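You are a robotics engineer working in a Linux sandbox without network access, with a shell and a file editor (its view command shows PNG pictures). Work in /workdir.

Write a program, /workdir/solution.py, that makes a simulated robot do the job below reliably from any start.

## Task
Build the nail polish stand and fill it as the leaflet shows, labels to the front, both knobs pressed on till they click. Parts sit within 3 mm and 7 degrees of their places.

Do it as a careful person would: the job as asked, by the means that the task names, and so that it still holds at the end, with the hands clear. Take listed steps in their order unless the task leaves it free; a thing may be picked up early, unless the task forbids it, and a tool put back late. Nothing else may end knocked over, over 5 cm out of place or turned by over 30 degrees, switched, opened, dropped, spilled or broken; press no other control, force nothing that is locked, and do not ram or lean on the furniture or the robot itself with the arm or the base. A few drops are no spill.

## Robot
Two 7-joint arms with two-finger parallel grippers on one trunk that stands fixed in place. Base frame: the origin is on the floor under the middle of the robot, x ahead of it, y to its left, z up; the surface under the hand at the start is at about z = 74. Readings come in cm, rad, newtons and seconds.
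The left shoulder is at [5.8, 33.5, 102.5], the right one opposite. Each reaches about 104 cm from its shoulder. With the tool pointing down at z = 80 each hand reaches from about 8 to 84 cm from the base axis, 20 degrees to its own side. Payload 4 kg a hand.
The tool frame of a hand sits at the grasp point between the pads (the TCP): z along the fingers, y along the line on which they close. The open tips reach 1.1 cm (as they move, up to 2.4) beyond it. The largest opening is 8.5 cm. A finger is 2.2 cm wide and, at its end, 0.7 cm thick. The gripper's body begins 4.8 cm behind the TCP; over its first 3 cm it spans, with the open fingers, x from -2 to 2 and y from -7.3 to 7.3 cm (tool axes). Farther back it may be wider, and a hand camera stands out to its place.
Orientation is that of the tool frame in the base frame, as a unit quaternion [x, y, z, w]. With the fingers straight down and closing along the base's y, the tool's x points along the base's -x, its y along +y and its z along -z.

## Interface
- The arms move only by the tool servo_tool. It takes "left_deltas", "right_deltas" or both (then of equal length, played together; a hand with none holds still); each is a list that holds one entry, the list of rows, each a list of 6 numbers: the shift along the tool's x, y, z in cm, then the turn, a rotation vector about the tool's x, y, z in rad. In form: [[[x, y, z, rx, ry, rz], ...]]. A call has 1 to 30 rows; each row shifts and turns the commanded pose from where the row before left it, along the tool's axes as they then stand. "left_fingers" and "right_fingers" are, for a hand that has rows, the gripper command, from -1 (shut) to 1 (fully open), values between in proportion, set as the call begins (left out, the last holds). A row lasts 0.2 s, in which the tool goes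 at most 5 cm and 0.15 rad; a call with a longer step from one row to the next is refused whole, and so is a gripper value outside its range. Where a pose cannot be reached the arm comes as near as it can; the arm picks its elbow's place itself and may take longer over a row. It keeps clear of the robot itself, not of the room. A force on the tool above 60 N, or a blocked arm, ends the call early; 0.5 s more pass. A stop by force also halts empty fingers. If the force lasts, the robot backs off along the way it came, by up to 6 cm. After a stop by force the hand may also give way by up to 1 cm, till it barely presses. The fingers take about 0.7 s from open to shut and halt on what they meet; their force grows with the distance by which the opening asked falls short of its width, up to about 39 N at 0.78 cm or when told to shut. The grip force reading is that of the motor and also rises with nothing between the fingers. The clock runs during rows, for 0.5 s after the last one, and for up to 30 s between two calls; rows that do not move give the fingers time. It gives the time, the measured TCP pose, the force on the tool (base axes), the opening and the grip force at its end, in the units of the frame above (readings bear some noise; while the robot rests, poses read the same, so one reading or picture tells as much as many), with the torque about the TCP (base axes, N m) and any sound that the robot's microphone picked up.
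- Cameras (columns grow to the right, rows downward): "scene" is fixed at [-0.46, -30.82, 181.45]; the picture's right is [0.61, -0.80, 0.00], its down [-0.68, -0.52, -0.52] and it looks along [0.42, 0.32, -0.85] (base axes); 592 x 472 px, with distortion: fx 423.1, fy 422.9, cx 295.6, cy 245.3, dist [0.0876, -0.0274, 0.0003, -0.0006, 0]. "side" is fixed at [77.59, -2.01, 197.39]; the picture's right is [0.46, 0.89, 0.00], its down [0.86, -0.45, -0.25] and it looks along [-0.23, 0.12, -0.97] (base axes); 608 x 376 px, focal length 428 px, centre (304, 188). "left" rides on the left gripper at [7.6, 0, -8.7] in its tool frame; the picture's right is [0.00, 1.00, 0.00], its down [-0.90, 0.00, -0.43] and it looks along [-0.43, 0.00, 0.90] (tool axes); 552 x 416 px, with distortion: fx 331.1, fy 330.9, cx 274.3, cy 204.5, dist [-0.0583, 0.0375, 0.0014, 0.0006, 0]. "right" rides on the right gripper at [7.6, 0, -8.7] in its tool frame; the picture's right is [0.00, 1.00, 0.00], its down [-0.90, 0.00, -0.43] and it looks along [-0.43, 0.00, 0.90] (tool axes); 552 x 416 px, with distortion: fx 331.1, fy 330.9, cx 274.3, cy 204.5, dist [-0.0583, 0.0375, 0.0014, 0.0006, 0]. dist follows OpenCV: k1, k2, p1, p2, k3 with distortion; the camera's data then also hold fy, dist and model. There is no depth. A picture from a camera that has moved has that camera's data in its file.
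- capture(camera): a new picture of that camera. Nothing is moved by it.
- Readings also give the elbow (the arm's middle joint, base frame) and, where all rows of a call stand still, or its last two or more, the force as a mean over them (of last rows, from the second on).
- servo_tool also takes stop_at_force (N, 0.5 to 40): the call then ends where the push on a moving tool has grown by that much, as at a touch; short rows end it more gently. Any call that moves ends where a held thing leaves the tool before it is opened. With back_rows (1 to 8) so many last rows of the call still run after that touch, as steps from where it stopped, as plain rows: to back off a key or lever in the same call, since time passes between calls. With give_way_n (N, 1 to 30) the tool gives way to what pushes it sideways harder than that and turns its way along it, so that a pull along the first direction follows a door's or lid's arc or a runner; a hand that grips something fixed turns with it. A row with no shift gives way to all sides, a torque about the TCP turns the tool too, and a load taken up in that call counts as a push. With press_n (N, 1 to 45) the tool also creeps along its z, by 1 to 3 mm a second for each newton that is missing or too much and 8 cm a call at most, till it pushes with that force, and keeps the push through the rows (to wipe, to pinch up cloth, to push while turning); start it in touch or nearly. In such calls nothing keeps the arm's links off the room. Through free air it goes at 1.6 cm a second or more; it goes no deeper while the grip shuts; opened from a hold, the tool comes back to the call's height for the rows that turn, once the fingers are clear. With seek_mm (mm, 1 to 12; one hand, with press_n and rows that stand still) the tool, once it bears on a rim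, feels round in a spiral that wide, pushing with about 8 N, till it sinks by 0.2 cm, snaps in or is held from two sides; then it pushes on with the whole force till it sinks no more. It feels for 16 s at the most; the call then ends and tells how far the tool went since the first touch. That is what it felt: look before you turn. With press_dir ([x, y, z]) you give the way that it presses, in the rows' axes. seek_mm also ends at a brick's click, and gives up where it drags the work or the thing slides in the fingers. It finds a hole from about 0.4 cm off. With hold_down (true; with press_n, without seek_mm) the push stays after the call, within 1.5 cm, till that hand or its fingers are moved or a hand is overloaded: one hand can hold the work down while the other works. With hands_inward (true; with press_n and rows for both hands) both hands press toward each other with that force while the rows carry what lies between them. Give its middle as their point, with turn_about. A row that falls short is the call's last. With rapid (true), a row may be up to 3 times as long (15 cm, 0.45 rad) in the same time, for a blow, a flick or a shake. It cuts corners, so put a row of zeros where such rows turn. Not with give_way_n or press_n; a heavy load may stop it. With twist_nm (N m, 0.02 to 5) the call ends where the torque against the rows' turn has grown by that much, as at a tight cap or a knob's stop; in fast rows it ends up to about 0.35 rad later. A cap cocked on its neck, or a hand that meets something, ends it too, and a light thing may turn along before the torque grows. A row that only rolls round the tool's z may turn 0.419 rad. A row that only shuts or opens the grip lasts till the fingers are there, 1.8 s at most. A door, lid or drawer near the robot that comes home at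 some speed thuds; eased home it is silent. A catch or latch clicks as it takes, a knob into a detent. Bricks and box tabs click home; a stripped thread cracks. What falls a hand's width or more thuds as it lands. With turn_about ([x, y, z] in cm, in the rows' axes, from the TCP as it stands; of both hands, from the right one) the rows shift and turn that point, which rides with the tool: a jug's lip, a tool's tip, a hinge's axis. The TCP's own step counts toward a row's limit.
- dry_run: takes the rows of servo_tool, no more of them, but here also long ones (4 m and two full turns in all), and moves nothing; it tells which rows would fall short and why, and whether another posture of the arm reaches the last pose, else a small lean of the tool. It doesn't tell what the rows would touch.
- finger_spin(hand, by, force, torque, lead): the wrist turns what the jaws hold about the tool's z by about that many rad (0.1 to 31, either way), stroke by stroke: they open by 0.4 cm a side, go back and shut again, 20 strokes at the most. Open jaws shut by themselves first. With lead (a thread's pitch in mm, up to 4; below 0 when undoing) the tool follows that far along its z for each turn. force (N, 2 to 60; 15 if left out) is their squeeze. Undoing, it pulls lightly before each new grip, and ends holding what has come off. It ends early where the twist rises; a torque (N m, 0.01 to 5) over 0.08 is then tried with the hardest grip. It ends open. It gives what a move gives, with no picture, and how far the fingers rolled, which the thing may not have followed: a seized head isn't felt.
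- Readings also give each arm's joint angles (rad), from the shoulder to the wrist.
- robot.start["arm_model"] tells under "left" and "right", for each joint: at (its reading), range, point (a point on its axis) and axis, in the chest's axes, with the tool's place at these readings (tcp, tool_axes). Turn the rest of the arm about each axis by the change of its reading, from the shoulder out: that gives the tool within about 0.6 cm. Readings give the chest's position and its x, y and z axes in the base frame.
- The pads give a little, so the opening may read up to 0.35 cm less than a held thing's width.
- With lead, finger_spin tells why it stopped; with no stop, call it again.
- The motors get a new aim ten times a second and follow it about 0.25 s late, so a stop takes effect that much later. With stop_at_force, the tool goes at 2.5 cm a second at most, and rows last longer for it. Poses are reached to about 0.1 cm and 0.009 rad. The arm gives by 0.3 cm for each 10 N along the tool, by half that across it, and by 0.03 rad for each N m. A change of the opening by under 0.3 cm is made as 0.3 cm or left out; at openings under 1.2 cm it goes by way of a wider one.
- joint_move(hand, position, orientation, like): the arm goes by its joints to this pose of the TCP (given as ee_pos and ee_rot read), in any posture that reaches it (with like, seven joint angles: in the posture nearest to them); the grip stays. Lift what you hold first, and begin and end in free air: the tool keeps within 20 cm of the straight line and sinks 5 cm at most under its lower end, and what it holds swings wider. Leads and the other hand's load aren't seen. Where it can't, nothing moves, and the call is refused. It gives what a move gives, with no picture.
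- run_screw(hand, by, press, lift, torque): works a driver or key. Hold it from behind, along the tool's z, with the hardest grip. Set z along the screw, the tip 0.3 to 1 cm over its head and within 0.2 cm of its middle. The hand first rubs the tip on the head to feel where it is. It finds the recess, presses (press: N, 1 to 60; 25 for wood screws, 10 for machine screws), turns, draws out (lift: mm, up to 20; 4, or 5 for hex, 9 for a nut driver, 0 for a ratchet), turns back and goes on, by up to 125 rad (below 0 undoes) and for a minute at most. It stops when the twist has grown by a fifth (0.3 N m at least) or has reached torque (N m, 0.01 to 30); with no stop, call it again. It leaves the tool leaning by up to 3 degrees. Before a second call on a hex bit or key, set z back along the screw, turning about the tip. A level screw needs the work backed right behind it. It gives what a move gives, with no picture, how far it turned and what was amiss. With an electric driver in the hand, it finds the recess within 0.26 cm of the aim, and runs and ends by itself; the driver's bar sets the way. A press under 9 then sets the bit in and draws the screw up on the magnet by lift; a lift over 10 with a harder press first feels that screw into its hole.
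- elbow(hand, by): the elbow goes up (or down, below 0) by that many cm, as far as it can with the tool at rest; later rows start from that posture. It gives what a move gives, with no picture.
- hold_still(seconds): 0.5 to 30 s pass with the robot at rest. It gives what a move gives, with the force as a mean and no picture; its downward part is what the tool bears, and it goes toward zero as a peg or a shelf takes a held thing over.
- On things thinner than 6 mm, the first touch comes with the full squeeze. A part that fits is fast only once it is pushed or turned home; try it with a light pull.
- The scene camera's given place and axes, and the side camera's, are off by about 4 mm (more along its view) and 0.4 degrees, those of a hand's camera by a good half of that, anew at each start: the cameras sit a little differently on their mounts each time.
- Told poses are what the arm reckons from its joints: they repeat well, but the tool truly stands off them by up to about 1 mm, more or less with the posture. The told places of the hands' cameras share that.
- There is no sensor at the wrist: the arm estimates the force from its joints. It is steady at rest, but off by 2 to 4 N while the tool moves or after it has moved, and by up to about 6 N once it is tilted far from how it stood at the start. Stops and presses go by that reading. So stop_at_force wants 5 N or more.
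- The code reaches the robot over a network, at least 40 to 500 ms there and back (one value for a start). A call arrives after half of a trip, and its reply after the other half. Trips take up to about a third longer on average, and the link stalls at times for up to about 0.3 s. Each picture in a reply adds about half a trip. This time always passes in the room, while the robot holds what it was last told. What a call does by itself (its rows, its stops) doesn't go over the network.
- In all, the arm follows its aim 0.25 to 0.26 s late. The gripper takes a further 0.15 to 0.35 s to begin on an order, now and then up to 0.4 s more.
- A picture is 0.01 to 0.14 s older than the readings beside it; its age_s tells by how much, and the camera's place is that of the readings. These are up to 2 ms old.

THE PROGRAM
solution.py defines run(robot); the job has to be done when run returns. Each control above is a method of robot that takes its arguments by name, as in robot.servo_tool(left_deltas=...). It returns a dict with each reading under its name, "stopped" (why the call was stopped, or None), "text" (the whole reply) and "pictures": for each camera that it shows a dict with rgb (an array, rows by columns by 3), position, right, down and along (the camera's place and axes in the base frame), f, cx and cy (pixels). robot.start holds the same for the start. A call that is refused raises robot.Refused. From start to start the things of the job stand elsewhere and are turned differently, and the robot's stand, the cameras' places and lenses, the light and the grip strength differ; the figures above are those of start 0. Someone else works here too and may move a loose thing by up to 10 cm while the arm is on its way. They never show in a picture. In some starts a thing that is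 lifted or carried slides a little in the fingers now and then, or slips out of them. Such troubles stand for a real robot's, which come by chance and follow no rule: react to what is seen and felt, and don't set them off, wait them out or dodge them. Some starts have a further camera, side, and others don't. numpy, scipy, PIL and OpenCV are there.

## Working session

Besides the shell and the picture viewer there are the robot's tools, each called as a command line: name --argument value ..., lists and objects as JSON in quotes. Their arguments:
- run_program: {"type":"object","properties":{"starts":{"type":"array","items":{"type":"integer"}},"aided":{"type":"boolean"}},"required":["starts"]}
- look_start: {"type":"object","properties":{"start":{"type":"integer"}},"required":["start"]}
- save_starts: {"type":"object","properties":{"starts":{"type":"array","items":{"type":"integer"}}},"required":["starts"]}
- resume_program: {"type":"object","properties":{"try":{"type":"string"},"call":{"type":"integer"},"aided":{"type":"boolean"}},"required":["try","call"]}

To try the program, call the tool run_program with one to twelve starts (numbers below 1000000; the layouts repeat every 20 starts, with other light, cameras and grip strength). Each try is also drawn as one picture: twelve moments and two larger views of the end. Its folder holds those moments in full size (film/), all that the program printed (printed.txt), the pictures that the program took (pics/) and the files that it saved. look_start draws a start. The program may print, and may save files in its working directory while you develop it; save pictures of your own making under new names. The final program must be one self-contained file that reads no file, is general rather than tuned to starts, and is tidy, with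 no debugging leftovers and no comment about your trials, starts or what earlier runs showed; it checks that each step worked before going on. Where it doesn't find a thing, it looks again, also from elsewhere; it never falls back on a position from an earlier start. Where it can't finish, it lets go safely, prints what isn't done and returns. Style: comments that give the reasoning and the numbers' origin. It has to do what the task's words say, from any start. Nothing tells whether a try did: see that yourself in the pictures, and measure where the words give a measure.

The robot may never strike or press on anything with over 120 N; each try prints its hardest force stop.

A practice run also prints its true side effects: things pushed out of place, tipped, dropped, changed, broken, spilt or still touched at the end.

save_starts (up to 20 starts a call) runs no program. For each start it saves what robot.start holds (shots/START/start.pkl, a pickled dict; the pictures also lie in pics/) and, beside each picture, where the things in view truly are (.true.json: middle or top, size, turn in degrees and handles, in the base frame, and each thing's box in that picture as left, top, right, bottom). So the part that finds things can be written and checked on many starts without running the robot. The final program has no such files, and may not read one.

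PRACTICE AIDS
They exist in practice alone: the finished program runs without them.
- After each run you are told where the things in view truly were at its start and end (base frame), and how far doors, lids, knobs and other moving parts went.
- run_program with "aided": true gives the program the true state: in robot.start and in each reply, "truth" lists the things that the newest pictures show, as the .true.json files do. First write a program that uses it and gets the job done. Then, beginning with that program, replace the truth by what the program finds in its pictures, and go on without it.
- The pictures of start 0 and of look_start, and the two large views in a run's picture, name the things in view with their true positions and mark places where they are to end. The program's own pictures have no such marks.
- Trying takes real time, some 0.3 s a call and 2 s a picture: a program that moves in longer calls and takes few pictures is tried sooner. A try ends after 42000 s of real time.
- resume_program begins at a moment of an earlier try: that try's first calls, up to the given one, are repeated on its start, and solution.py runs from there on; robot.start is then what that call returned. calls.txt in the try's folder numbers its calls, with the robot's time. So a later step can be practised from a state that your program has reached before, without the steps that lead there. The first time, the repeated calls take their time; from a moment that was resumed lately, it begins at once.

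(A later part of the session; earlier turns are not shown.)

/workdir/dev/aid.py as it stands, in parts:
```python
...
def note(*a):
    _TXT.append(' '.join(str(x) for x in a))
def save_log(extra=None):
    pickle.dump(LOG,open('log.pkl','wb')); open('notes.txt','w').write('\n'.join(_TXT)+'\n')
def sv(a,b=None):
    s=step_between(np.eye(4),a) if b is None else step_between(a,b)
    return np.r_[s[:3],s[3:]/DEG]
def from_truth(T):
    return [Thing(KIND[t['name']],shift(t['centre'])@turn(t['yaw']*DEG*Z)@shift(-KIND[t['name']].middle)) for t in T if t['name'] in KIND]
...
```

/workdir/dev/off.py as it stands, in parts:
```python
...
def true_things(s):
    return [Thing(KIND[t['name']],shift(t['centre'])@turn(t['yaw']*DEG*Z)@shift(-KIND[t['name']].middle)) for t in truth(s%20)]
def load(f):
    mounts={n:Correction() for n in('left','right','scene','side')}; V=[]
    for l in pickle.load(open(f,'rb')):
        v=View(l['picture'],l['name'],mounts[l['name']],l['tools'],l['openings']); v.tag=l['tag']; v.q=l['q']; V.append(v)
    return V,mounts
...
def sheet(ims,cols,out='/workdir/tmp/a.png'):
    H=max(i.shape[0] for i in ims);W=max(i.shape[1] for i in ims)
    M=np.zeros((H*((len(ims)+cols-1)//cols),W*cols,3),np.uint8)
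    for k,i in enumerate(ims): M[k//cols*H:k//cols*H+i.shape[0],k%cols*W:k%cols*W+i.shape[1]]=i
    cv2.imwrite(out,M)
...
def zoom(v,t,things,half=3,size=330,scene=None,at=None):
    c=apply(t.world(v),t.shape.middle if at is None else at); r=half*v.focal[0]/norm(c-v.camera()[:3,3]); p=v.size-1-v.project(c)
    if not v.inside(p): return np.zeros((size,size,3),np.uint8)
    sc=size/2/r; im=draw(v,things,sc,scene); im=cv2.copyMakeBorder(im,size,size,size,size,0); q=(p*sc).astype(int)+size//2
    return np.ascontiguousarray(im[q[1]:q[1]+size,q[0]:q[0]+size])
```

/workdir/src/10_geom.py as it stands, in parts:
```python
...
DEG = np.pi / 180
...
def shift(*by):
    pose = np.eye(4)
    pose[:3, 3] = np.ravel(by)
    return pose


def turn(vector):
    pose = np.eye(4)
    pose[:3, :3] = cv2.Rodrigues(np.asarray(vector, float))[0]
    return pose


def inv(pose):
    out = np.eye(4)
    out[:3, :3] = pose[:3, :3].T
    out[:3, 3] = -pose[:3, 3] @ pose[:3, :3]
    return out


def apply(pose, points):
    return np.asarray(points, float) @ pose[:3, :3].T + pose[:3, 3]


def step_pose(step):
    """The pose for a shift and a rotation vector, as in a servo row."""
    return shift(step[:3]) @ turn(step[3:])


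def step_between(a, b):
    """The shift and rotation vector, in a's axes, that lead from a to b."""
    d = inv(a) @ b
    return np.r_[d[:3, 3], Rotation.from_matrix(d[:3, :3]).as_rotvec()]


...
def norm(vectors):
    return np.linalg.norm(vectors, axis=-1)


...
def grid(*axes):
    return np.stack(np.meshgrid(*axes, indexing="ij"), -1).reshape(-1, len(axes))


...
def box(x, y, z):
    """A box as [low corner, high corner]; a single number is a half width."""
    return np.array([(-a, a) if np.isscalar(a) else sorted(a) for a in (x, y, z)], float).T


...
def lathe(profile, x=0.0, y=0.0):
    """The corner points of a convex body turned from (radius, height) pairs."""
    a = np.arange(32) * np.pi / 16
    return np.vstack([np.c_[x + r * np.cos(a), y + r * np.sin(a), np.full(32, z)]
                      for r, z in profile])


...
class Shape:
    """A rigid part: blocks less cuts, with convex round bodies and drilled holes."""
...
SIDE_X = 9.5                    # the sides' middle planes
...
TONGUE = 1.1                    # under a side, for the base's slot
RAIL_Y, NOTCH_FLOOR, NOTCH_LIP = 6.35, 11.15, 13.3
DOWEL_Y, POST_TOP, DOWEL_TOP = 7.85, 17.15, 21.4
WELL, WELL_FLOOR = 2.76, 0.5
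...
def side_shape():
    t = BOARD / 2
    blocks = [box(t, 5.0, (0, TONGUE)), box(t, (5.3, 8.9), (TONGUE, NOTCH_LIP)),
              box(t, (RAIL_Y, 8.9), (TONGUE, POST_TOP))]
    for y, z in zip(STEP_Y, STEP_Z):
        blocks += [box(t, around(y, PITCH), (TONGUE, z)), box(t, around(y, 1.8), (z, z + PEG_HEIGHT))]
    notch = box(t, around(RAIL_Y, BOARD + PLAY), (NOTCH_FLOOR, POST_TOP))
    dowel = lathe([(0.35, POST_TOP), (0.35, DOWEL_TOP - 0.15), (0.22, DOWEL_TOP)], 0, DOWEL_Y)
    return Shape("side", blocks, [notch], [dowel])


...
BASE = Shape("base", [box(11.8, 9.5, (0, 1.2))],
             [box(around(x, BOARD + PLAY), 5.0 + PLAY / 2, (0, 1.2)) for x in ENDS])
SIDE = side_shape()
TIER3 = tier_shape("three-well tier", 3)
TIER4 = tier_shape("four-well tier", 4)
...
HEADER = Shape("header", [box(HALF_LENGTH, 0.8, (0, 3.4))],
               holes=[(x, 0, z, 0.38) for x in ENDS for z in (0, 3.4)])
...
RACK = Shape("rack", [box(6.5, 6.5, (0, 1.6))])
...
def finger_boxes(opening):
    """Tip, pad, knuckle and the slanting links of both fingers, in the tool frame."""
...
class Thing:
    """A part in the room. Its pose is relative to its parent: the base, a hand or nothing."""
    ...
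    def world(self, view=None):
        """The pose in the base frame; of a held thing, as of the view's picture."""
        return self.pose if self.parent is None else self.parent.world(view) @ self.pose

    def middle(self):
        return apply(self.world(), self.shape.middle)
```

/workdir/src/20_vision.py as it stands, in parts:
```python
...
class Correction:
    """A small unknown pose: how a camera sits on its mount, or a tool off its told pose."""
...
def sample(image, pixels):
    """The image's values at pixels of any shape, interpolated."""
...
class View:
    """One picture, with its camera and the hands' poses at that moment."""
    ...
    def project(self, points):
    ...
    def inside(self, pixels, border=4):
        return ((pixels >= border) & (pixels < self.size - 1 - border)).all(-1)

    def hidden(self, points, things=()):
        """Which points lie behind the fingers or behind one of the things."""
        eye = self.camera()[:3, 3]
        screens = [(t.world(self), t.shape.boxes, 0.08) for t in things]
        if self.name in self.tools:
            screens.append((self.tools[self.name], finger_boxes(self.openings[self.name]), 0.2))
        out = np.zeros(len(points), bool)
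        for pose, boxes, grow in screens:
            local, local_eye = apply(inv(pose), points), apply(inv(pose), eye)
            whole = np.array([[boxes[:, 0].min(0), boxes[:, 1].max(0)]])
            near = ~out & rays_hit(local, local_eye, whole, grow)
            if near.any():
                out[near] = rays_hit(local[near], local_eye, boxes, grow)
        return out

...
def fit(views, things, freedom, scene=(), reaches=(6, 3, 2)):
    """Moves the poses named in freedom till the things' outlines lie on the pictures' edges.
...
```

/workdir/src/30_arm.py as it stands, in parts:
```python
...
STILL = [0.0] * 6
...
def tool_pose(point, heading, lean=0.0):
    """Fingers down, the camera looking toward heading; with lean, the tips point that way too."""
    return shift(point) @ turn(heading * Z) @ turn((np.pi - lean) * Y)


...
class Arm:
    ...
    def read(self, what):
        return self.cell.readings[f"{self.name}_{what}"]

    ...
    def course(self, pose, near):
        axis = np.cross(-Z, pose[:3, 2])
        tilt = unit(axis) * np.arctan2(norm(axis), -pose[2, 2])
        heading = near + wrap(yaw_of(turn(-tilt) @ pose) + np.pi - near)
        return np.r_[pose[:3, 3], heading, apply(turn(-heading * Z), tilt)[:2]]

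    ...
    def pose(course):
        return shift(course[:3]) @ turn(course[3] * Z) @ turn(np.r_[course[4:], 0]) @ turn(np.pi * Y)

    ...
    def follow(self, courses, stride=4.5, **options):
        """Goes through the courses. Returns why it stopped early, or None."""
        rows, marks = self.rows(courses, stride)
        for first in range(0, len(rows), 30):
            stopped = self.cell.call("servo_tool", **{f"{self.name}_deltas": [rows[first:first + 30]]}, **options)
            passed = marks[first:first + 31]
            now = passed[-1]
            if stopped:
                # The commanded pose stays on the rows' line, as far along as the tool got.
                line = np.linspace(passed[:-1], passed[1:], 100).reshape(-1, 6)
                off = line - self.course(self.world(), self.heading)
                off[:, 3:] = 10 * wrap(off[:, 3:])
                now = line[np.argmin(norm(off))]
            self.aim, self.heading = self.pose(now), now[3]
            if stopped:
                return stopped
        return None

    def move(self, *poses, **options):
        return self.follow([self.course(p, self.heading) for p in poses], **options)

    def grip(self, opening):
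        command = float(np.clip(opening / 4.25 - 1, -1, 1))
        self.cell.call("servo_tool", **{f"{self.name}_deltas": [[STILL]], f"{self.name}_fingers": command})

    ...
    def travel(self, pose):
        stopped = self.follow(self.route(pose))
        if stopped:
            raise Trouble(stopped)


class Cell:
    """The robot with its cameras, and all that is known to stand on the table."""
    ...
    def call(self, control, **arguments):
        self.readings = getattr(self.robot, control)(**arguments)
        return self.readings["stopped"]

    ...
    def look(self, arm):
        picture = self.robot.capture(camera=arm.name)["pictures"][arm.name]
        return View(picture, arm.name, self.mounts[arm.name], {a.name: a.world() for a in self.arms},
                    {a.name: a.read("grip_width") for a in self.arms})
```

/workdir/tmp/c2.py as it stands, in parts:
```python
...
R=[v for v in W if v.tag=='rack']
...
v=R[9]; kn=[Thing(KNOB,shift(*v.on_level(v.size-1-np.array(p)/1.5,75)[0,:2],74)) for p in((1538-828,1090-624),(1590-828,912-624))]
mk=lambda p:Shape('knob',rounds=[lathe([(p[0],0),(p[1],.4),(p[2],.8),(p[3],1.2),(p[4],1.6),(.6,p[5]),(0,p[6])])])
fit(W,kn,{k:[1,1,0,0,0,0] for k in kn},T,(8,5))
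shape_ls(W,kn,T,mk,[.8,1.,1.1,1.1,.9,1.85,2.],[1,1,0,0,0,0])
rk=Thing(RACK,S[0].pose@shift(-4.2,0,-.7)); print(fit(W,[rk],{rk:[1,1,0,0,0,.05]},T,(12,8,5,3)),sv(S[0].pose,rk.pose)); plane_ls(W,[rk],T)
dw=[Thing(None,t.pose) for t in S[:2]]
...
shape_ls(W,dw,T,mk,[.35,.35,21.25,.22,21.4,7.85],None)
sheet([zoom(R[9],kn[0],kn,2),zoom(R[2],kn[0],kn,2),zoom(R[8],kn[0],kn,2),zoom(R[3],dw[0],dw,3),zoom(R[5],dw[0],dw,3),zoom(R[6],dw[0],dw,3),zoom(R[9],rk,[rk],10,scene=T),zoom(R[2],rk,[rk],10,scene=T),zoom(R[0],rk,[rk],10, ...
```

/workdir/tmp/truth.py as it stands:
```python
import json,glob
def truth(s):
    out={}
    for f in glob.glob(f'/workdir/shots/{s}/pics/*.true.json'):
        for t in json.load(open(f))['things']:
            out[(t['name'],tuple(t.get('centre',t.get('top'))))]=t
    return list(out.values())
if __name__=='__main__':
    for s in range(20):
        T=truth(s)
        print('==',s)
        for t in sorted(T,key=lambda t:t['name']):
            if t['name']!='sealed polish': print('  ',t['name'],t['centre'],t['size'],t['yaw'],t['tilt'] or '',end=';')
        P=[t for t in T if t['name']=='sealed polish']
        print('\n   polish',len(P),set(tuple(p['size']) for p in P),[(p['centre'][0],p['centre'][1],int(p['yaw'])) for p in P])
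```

View /workdir/tmp/a.png

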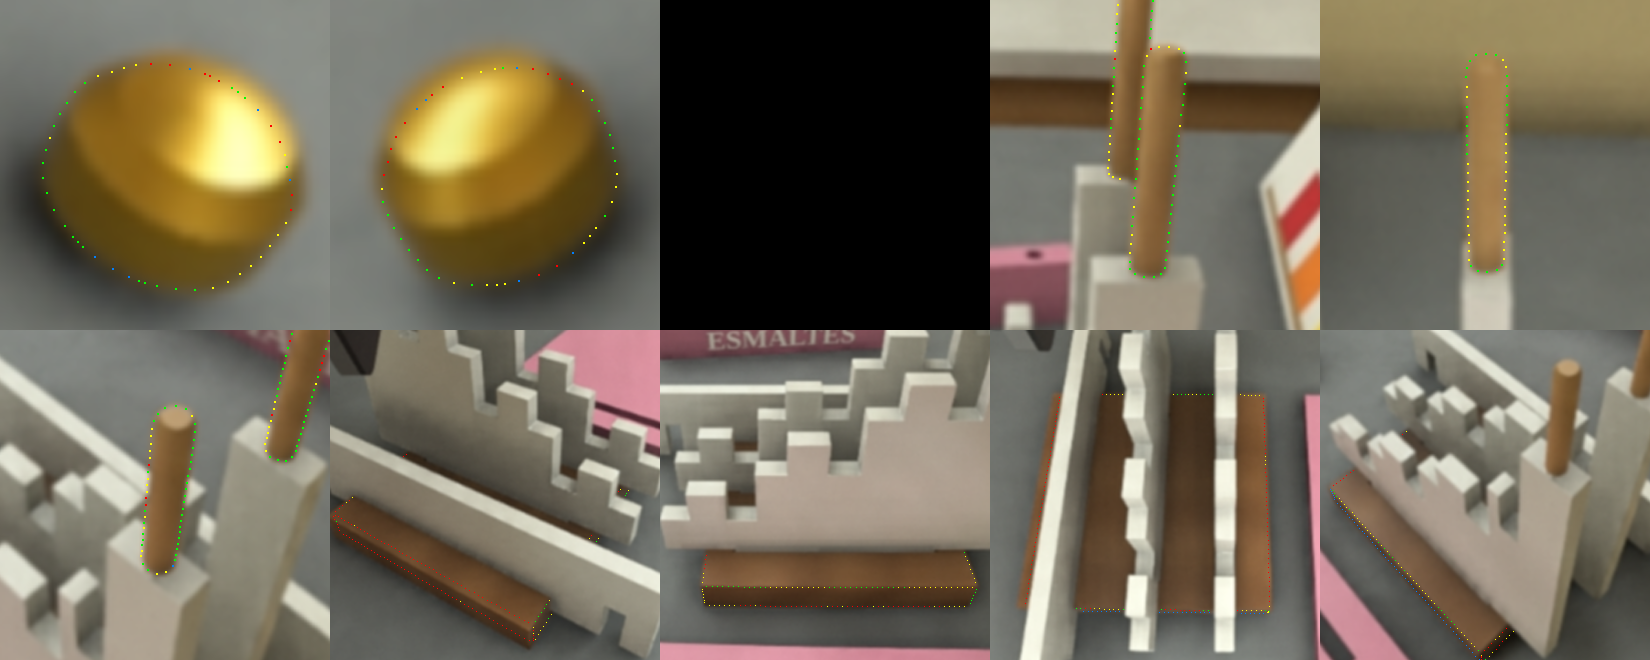

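```bash
cd /workdir && sed -i 's/^RACK = .*/RACK = Shape("rack", [box(7.0, 6.5, (0, 1.7))])/' src/10_geom.py && python3 - <<'E' | tail -n 8
s=open('tmp/c2.py').read()
s=s.replace("lathe([(p[0],0),(p[1],.4),(p[2],.8),(p[3],1.2),(p[4],1.6),(.6,p[5]),(0,p[6])])","lathe([(p[0],0),(p[1],p[2]),(p[3],p[4]),(p[5],p[6]),(0,2.25)])").replace("[.8,1.,1.1,1.1,.9,1.85,2.],[1,1,0,0,0,0])","[.8,1.15,.9,1.,1.55,.55,2.1],[1,1,0,0,0,0],10,2)").replace("shift(-4.2,0,-.7)","shift(-4.5,0,-.7)")
s=s[:s.index('sheet([zoom')]+"sheet([zoom(R[9],kn[0],kn,2),zoom(R[2],kn[0],kn,2),zoom(R[3],kn[0],kn,2),zoom(W[1],kn[0],kn,2),zoom(R[9],rk,[rk],10,scene=T)],5)"
exec(s)
E
```

```text
  y -0.8:-0.804±5  -0.38:-0.385±19  0.38:0.390±19  0.8:0.805±4
  z 0.0:0.074±25  3.4:3.402±5
[ 0.954  1.088  0.710  1.092  1.302  0.802  1.846] 0.3791985905782986
[np.float64(0.7541853579681809)] [-4.527  0.031 -0.700  0.000 -0.000 -0.029]
  x -7.0:-7.046±7  7.0:7.028±3
  y -6.5:-6.516±3  6.5:6.491±4
  z 0.0:0.023±13  1.7:1.756±5
[  0.336   0.357  21.242   0.297  21.461   7.860] 0.3852618707858201
```

View /workdir/tmp/a.png

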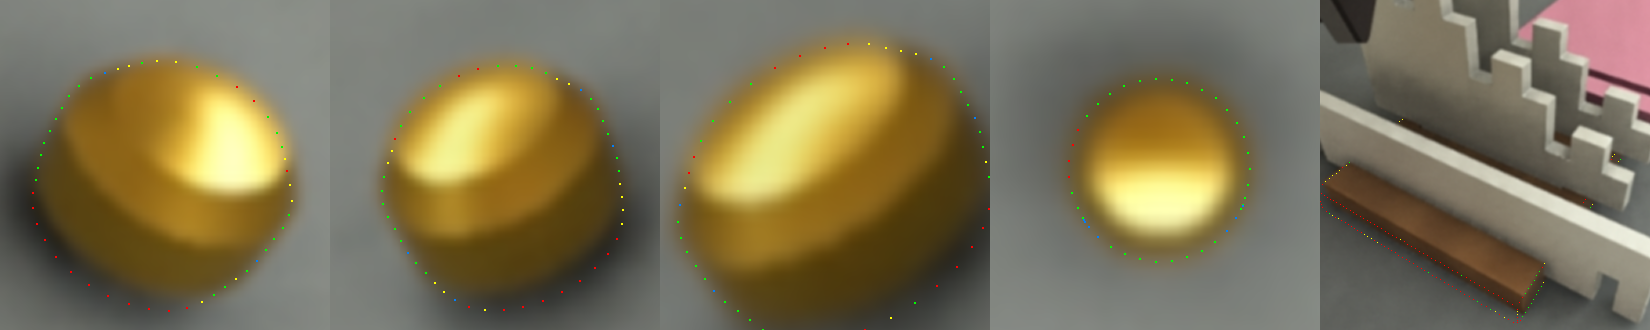

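```bash
cd /workdir && python3 - <<'E'
import re
s=open('src/10_geom.py').read()
s=s.replace('[box(7.0, 6.5, (0, 1.7))]','[box(7.05, 6.5, (0, 1.75))]')
s=re.sub(r'KNOB = Shape.*','KNOB = Shape("knob", rounds=[lathe([(0.75, 0), (1.1, 0.65), (1.1, 1.3), (0.82, 1.9), (0.0, 2.25)])])',s)
s=s.replace("(0.35, DOWEL_TOP - 0.15), (0.22, DOWEL_TOP)","(0.35, DOWEL_TOP - 0.1), (0.29, DOWEL_TOP)").replace("7.85, 17.15, 21.4","7.865, 17.15, 21.45")
open('src/10_geom.py','w').write(s)
s=open('src/20_vision.py').read()
s=s.replace("screens.append((self.tools[self.name], finger_boxes(self.openings[self.name]), 0.2))","hand = np.concatenate([finger_boxes(self.openings[self.name]), [box(3.8, 3.8, (-10, -6.5))]])\n            screens.append((self.tools[self.name], hand, 0.2))")
open('src/20_vision.py','w').write(s)
s=open('src/30_arm.py').read()
s=s.replace('''            self.aim, self.heading = self.pose(now), now[3]
''','''            off = step_between(self.pose(now), self.world())
            if norm(off[:3]) > 0.5 or norm(off[3:]) > 0.03:
                # An arm that fell short or backed off goes on from where it stands.
                now, stopped = self.course(self.world(), now[3]), stopped or "the arm fell short"
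            self.aim, self.heading = self.pose(now), now[3]
''')
open('src/30_arm.py','w').write(s)
E
cat > dev/x.py <<'E'
def eye_pose(t,dist,hd,lean):
    T=tool_pose((0,0,0),hd,lean); return shift(t-apply(T,np.array([7.55,0,-8.7])+dist*np.array([-np.sin(14*DEG),0,np.cos(14*DEG)])))@T
def jm(c,a,P,like):
    c.call('joint_move',hand=a.name,position=P[:3,3].tolist(),orientation=Rotation.from_matrix(P[:3,:3]).as_quat().tolist(),like=list(like))
    a.aim=P; a.heading=a.course(P,0)[3]
def xcal(c,a,base):
    W=[]; TAG[0]='cal'
    for d,hd,lean,dist in((12,0,-10,33),(-10,0,-5,33),(0,90,0,32),(0,180,0,32),(0,135,-15,33),(0,0,15,22)):
        a.travel(eye_pose(base.middle()+Y*d*a.sign,dist,hd*a.sign*DEG,lean*DEG)); W.append(c.look(a))
    fr={base:[1,1,0,0,0,.05],W[0].mount:[.3]*3+[.006]*3}; fr.update({v.sway:[.03]*3+[.0005]*3 for v in W})
    note('cal',fit(W,[base],fr,c.things,(8,4,2,2)),sv(W[0].mount.pose))
def xpick(c,a,t,G,width,opening,up=5):
    a.travel(shift(0,0,up)@t.world()@G); TAG[0]='pre'; v=c.look(a); p=t.pose
    note('pre',fit([v],[t],{t:[.3,.3,.05,.01,.01,.03]},c.things,(8,4,2)),sv(p,t.pose))
    a.grip(opening); P=t.world()@G
    note(a.move(shift(0,0,up)@P,shift(0,0,up)@P,P,stop_at_force=8),sv(P,a.world())); a.grip(0)
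    t.pose=inv(a.world())@t.world(); t.parent=a; a.load=t
    note('grip',a.read('grip_width'),a.read('grasp_force'),a.read('force'),sv(P,a.world()))
    note(a.move(shift(0,0,3)@a.aim,stride=.6),a.read('force')); TAG[0]='held'; v=c.look(a); p=t.pose
    note('held',fit([v],[t],{t:[.1,.1,.1,.02,.02,.02]},c.things,(8,4,2,2)),sv(p,t.pose))
E
cat > dev/e7.py <<'E'
def run(robot):
  try:
    c=Cell(robot); c.things=from_truth(robot.start['truth']); L,R=c.arms
    g=lambda S:[t for t in c.things if t.shape is S]
    for a in c.arms: jm(c,a,a.rest,[-0.75,0.4,-0.6,1.37,0.18,1.7,2.9])
    base=g(BASE)[0]; xcal(c,L,base); a=L
    s=min(g(SIDE),key=lambda t:t.pose[1,3]); c.things.append(Thing(RACK,s.pose@shift(-4.5,0,-.7)))
    xpick(c,a,s,tool_pose((0,1.4,9.7),90*DEG,0),.9,2.4,8)
    goal=shift(SIDE_X,0,1.2-TONGUE)
    want=lambda h,o=(0,0):base.world()@shift(*o,h)@goal@inv(s.pose)
    a.travel(want(2.5))
    def meas(tag):
        TAG[0]=tag; v=c.look(a); p,b=s.pose,base.pose
        sh=fit([v],[s,base],{s:[.1,.1,.1,.02,.02,.02],base:[.3,.3,.03,.001,.001,.02]},c.things,(4,2,2))
        note(tag,np.array(sh),'dside',sv(p,s.pose),'dbase',sv(b,base.pose),'OFF',sv(base.world()@goal,s.world()))
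    meas('hover')
    for k in range(3):
        P=a.world(); A=a.aim
        for i in range(2):
            rows=[[0,0,0,0,2*DEG,0],[0,0,-.5,0,0,0],[0,0,0,0,-2*DEG,0],[0,0,.5,0,0,0]] if k==0 else [[0,0,0,2*DEG,0,0],[0,0,-.5,0,0,0],[0,0,0,-2*DEG,0,0],[0,0,.5,0,0,0]] if k==1 else [[0,0,0,2*DEG,0,0],[0,0,0,0,3*DEG,0],[0,0,0,-2*DEG,0,0],[0,0,0,0,-3*DEG,0]]
            c.call('servo_tool',left_deltas=[rows+[STILL]])
            for r in rows: a.aim=a.aim@step_pose(np.array(r))
            note('park',k,sv(A,a.aim),sv(P,a.world()))
    for o in((0,0),(.06,0),(-.09,0),(.13,0),(0,.07),(0,-.11),(0,.16),(.2,0)):
        a.move(want(1.6,o),want(1.6,o),stride=1); meas('try')
        st=a.move(shift(0,0,-1.9)@a.aim,stride=.2,stop_at_force=8)
        note('  ->',o,(st or '')[:30],sv(base.world()@goal,s.world()),a.read('force'),a.read('moment'),sv(a.aim,a.world()),[k for k in c.readings if 'sound' in k]); meas('down')
        a.move(shift(0,0,want(1.8)[2,3]-a.aim[2,3])@a.aim,stride=.5)
    a.move(want(1.6,(.2,.1)),want(1.3,(.2,.1)),stride=1); meas('seek')
    c.call('servo_tool',left_deltas=[[STILL]*5],press_n=10,seek_mm=4); note(c.readings['text']); meas('sought')
  finally: save_log()
E
cat src/*.py dev/aid.py dev/x.py dev/e7.py > solution.py
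```

```text
(no output)
```

run_program --starts '[0]' --aided true

```text
start 0: the program ran to its end; ended at 115 s after 73 calls; force stops 0; side effects: ps side0 is still touched; picture: runs/010_start0/film.png
truly, at the start (base frame, cm): stand base middle [53.7, 6.0, 74.6], turned -87.0 degrees; stepped side middle [55.8, 23.0, 85.4], turned -86.0 degrees; stepped side middle [55.5, 27.0, 85.4], turned -86.0 degrees; back rail middle [55.0, 31.5, 77.0], turned 4.0 degrees; header sign middle [51.6, 46.1, 75.7], turned -170.0 degrees; three-well tier middle [45.1, -23.8, 74.7], turned -95.0 degrees; sealed polish middle [33.0, -35.2, 77.8], turned -105.0 degrees; sealed polish middle [37.2, -24.6, 77.8], turned -78.0 degrees; sealed polish middle [32.4, -14.3, 77.8], turned 90.0 degrees; four-well tier middle [64.8, -31.1, 74.7], turned 93.0 degrees; sealed polish middle [37.1, -11.6, 77.8], turned -92.0 degrees; sealed polish middle [34.8, 0.2, 77.8], turned 121.0 degrees; sealed polish middle [37.5, -32.5, 77.8], turned -85.0 degrees; sealed polish middle [31.9, -29.1, 77.8], turned -95.0 degrees; three-well tier middle [56.4, -22.5, 74.7], turned 86.0 degrees; sealed polish middle [39.8, -2.8, 77.8], turned -89.0 degrees
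truly, at the end (base frame, cm): stand base middle [54.0, 5.7, 74.6], turned -89.0 degrees; stepped side middle [54.5, -3.9, 85.5], turned -89.0 degrees; stepped side middle [55.5, 27.0, 85.4], turned -86.0 degrees; back rail middle [55.0, 31.5, 77.0], turned 4.0 degrees; header sign middle [51.6, 46.1, 75.7], turned -170.0 degrees; three-well tier middle [45.1, -23.8, 74.7], turned -95.0 degrees; sealed polish middle [33.0, -35.2, 77.8], turned -105.0 degrees; sealed polish middle [37.2, -24.6, 77.8], turned -78.0 degrees; sealed polish middle [32.4, -14.3, 77.8], turned 90.0 degrees; four-well tier middle [64.8, -31.1, 74.7], turned 93.0 degrees; sealed polish middle [37.1, -11.6, 77.8], turned -92.0 degrees; sealed polish middle [34.8, 0.2, 77.8], turned 121.0 degrees; sealed polish middle [37.5, -32.5, 77.8], turned -85.0 degrees; sealed polish middle [31.9, -29.1, 77.8], turned -95.0 degrees; three-well tier middle [56.4, -22.5, 74.7], turned 86.0 degrees; sealed polish middle [39.8, -2.8, 77.8], turned -89.0 degrees
```

```bash
cd /workdir && grep -v "^  pic\|^right\|^chest" $(ls -d runs/* | tail -1)/notes.txt | cut -c1-330
```

```text
cal [np.float64(0.9972343507672391)] [ 0.199 -0.032  0.057 -0.032  0.026  0.158]
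pre [np.float64(0.9825322336223832)] [-0.072  0.056  0.032  0.243  0.044 -0.386]
None [-0.032 -0.002 -0.007 -0.292  0.003 -0.055]
grip 0.86 38.7 [-0.4, -1.5, 4.3] [-0.021 -0.011 -0.007 -0.174 -0.108 -0.055]
None [0.4, -0.2, -1.4]
held [np.float64(0.9749595087092033)] [-0.000  0.035  0.039  0.258 -0.069 -0.023]
hover [0.975 0.986] dside [-0.010 -0.077 -0.137 -0.592  0.119 -0.029] dbase [ 0.000 -0.012  0.008  0.004  0.003 -0.032] OFF [-0.065 -0.072  2.345 -0.668  0.222 -0.114]
park 0 [-0.017 -0.000  0.000  0.000 -0.000 -0.000] [ 0.008  0.041 -0.030  0.112  0.117  0.001]
park 0 [-0.035 -0.000  0.001  0.000 -0.000 -0.000] [ 0.008  0.030  0.050  0.112  0.118 -0.114]
park 1 [ 0.000  0.017  0.000  0.000  0.000 -0.000] [-0.043  0.058 -0.030  0.005 -0.229 -0.000]
park 1 [ 0.000  0.035  0.001  0.000  0.000 -0.000] [-0.063  0.077 -0.060  0.117 -0.112  0.000]
park 2 [ 0.000  0.000  0.000  0.003 -0.002  0.105] [ 0.012 -0.029 -0.020  0.115  0.003  0.000]
park 2 [ 0.000  0.000  0.000  0.005 -0.004  0.209] [ 0.041 -0.008 -0.030  0.109  0.232  0.000]
try [0.988 0.985] dside [-0.042 -0.009 -0.015 -0.172  0.102  0.060] dbase [-0.002 -0.008 -0.001 -0.005  0.010 -0.016] OFF [-0.065 -0.023  1.626 -0.155 -0.045  0.074]
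  -> (0, 0)  [-0.030  0.056 -0.122 -0.270 -0.042  0.074] [0.6, -0.1, 6.4] [-0.18, 0.59, -0.06] [-0.074  0.013 -0.188  0.134  0.103  0.001] []
down [0.988 0.982] dside [ 0.007 -0.017  0.038 -0.080 -0.041 -0.038] dbase [-0.033  0.049  0.000 -0.000  0.003  0.092] OFF [ 0.010 -0.025 -0.083 -0.350 -0.086 -0.057]
try [0.975 0.985] dside [-0.033 -0.004  0.017  0.032  0.059  0.041] dbase [-0.044 -0.063 -0.002 -0.002  0.009 -0.112] OFF [-0.022  0.005  1.607 -0.313  0.078  0.097]
  -> (0.06, 0)  [ 0.011  0.053 -0.036 -0.198  0.076  0.097] [0.3, 0.5, 5.4] [-0.13, 0.59, 0.06] [-0.017  0.055 -0.238 -0.025  0.233  0.057] []
down [0.987 0.982] dside [ 0.070  0.007 -0.029 -0.062 -0.082 -0.053] dbase [ 0.040  0.034  0.000  0.000 -0.000  0.110] OFF [ 0.041  0.008 -0.065 -0.260 -0.006 -0.066]
try [0.975 0.986] dside [-0.045 -0.031  0.013 -0.063  0.190  0.130] dbase [-0.009 -0.023 -0.009 -0.001  0.006 -0.015] OFF [-0.197 -0.018  1.598 -0.322  0.178  0.078]
  -> (-0.09, 0) stopped in row 7 (left hand):  [-0.168 -0.039  1.018 -0.322  0.178  0.078] [0.5, -1.0, 3.3] [-0.04, 0.12, -0.08] [-0.010  0.042 -0.000  0.006  0.260  0.066] []
down [0.988 0.985] dside [-0.000  0.015  0.005  0.022 -0.010 -0.009] dbase [-0.009  0.015  0.000  0.003 -0.017 -0.012] OFF [-0.159 -0.037  1.020 -0.303  0.185  0.082]
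try [0.975 0.985] dside [ 0.004  0.024 -0.003 -0.004 -0.080 -0.042] dbase [-0.006  0.014  0.010  0.006 -0.014  0.023] OFF [ 0.070 -0.061  1.594 -0.313  0.118  0.017]
  -> (0.13, 0)  [ 0.126  0.117 -0.101 -0.092 -0.231  0.014] [0.0, 1.5, 7.1] [-0.08, 0.31, -0.05] [-0.127  0.044 -0.211  0.163  0.082 -0.082] []
down [0.963 0.982] dside [ 0.008 -0.036  0.005  0.016 -0.011 -0.022] dbase [ 0.072  0.030  0.000  0.001 -0.008  0.099] OFF [ 0.062  0.034 -0.098 -0.078 -0.234 -0.107]
try [0.975 0.985] dside [-0.021  0.001  0.026 -0.128  0.113  0.066] dbase [ 0.005 -0.014 -0.000 -0.001  0.004 -0.197] OFF [-0.032  0.205  1.598 -0.205 -0.125  0.042]
  -> (0, 0.07) stopped in row 7 (left hand):  [-0.020  0.193  1.003  0.026 -0.016  0.157] [0.0, -1.0, 2.9] [0.04, 0.06, 0.01] [-0.049  0.012  0.001  0.127 -0.153  0.104] []
down [0.975 0.984] dside [ 0.009 -0.010  0.015  0.008 -0.091 -0.045] dbase [ 0.001 -0.008 -0.000 -0.002  0.011  0.004] OFF [-0.012  0.190  1.020  0.036 -0.118  0.109]
try [0.975 0.985] dside [-0.007  0.018 -0.004  0.050  0.057  0.038] dbase [ 0.011  0.039 -0.001  0.000 -0.003 -0.008] OFF [-0.018 -0.010  1.626  0.086 -0.059  0.155]
  -> (0, -0.11)  [-0.005  0.049 -0.054  0.086 -0.059  0.155] [-0.4, 1.0, 7.0] [-0.09, 0.38, -0.02] [-0.177  0.010 -0.248  0.117 -0.036 -0.110] []
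down [0.975 0.982] dside [-0.002 -0.048  0.007 -0.260 -0.091 -0.089] dbase [-0.006 -0.003 -0.000  0.000 -0.001  0.026] OFF [-0.000 -0.000 -0.047 -0.173 -0.149  0.040]
try [0.975 0.985] dside [ 0.015 -0.027 -0.043 -0.267  0.039  0.043] dbase [-0.028 -0.033 -0.000  0.004 -0.029  0.007] OFF [ 0.046  0.264  1.555 -0.445 -0.080  0.076]
  -> (0, 0.16) stopped in row 6 (left hand):  [ 0.010  0.295  0.970 -0.213  0.028  0.192] [1.1, 0.2, 2.7] [-0.18, 0.2, -0.12] [-0.120  0.045  0.002  0.038 -0.058 -0.156] []
down [0.975 0.985] dside [ 0.021  0.014  0.008 -0.021 -0.021  0.007] dbase [ 0.032  0.009  0.000  0.003 -0.018 -0.016] OFF [-0.002  0.303  0.975 -0.237  0.024  0.215]
try [0.975 0.985] dside [-0.025  0.005 -0.007 -0.012  0.104  0.054] dbase [-0.012 -0.026  0.006  0.001 -0.025  0.047] OFF [ 0.180  0.156  1.617 -0.250  0.153  0.222]
  -> (0.2, 0) stopped in row 8 (left hand):  [ 0.095  0.120  0.939 -0.362  0.272  0.109] [-0.3, 0.5, 0.7] [-0.13, 0.21, -0.13] [-0.157  0.070  0.004 -0.145  0.349 -0.099] []
down [0.975 0.986] dside [ 0.000 -0.031 -0.026 -0.076 -0.055 -0.068] dbase [-0.026 -0.015  0.015 -0.004 -0.012 -0.078] OFF [ 0.122  0.116  0.897 -0.434  0.228  0.120]
seek [0.987 0.985] dside [ 0.040 -0.016  0.022 -0.149 -0.084 -0.032] dbase [ 0.022 -0.010 -0.000  0.000 -0.002  0.013] OFF [ 0.103  0.249  1.300 -0.243  0.026 -0.041]
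clock: 115.0
left_ee_pos: [55.94, -3.83, 84.6]
left_ee_rot: [-0.012, 1.0, 0.001, 0.018]
left_force: [3.2, 1.8, 6.6]
left_mean force: [-1.0, 0.95, 8.82]
left_moment: [0.01, -0.24, -0.05]
left_grip_width: 0.86
left_grasp_force: 38.7
left_joint angles: [0.387, 0.974, -0.599, 1.101, 0.557, 1.189, 2.149]
left_elbow: [38.29, 20.51, 126.39]
left joints allow a turn about the tool's z of: [1.047, -5.934]
the left tool went since the first touch: [0.08, -0.34, -0.27]
sought [0.852 0.411] dside [-0.049  0.215 -0.127  1.397  0.132 -0.027] dbase [ 0.239  0.246 -0.003  0.001 -0.014 -1.196] OFF [ 0.173  0.602  0.509  1.840  0.292 -0.133]
```

```bash
cd /workdir
cat > tmp/c3.py <<'E'
exec(open('/workdir/dev/off.py').read())
import collections
D=collections.defaultdict(list); G=[]
for s in range(20):
    d=pickle.load(open(f'shots/{s}/start.pkl','rb')); T=true_things(s)
    tools={h:shift(d[h+'_ee_pos'])@turn(Rotation.from_quat(d[h+'_ee_rot']).as_rotvec()) for h in('left','right')}
    for h in tools:
        v=View(d['pictures'][h],h,Correction(),tools,{'left':8.5,'right':8.5})
        P=grid(np.arange(33,62,1.),np.arange(-50,50,1.),[74.]); px=v.project(P); ok=v.inside(px)&~v.hidden(P)
        c=sample(v.rgb,px[ok]); g=np.median(c,0); g=c[(np.abs(c/g-1)<.15).all(1)].mean(0); G.append(g)
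        big=[t for t in T if t.shape in(BASE,TIER3,TIER4,HEADER)]
        fit([v],big,{v.mount:[.3]*3+[.006]*3},T,(8,4))
        for t in T:
            S=t.shape
            pts={'base':{'pink':[(0,0,1.2),(5,5,1.2)]},'header':{'header':[(0,0,3.4),(5,0,3.4)]},'side':{'white':[(0,-1.6,8),(0,3,11)]},'back rail':{'rail':[(0,0,5),(6,0,5),(-6,0,5)]},'bottle':{'cap':[(0,0,7.6)]}}.get(S.name,{'wood':[(0,1.8,1.4),(5,-1.8,1.4)]})
            for k,p in pts.items():
                p=apply(t.pose,p); px=v.project(p); ok=v.inside(px)&~v.hidden(p,[u for u in T if u is not t])
                if ok.any(): D[k]+=list(sample(v.rgb,px[ok])/g)
print(np.percentile(G,[0,50,100],axis=0))
for k,c in D.items():
    h=cv2.cvtColor(np.array([c],np.float32),cv2.COLOR_RGB2HSV)[0]; print(k,len(c),np.median(c,0),*np.percentile(h,[0,3,50,97,100],axis=0).T.round(2).tolist())
E
python3 tmp/c3.py | sed -E 's/([0-9]\.[0-9]{2})[0-9]+/\1/g'
```

```text
[[  93.69   91.28   86.02]
 [ 112.69  109.27  103.46]
 [ 151.92  155.59  149.87]]
pink 72 [ 1.88  1.20  1.39] [319.79, 339.08, 342.96, 344.64, 344.95] [0.19, 0.3, 0.36, 0.37, 0.38] [1.67, 1.72, 1.89, 2.09, 2.11]
white 76 [ 1.92  1.87  1.79] [26.32, 30.05, 37.43, 87.18, 137.59] [0.04, 0.04, 0.06, 0.08, 0.09] [1.66, 1.7, 1.92, 2.06, 2.07]
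rail 58 [ 1.86  1.82  1.74] [29.75, 31.42, 37.18, 66.15, 150.88] [0.04, 0.04, 0.07, 0.09, 0.09] [1.62, 1.67, 1.87, 2.07, 2.1]
header 22 [ 1.81  1.14  1.33] [340.4, 341.08, 342.6, 343.91, 344.45] [0.35, 0.35, 0.36, 0.38, 0.38] [1.66, 1.67, 1.81, 1.94, 1.94]
wood 124 [ 1.59  1.24  0.82] [31.26, 31.72, 33.13, 34.19, 34.63] [0.44, 0.45, 0.49, 0.52, 0.53] [1.38, 1.45, 1.6, 1.76, 1.87]
cap 53 [ 2.05  2.00  1.93] [26.13, 27.33, 34.37, 163.33, 278.08] [0.02, 0.02, 0.05, 0.06, 0.08] [1.7, 1.87, 2.05, 2.2, 2.31]
```

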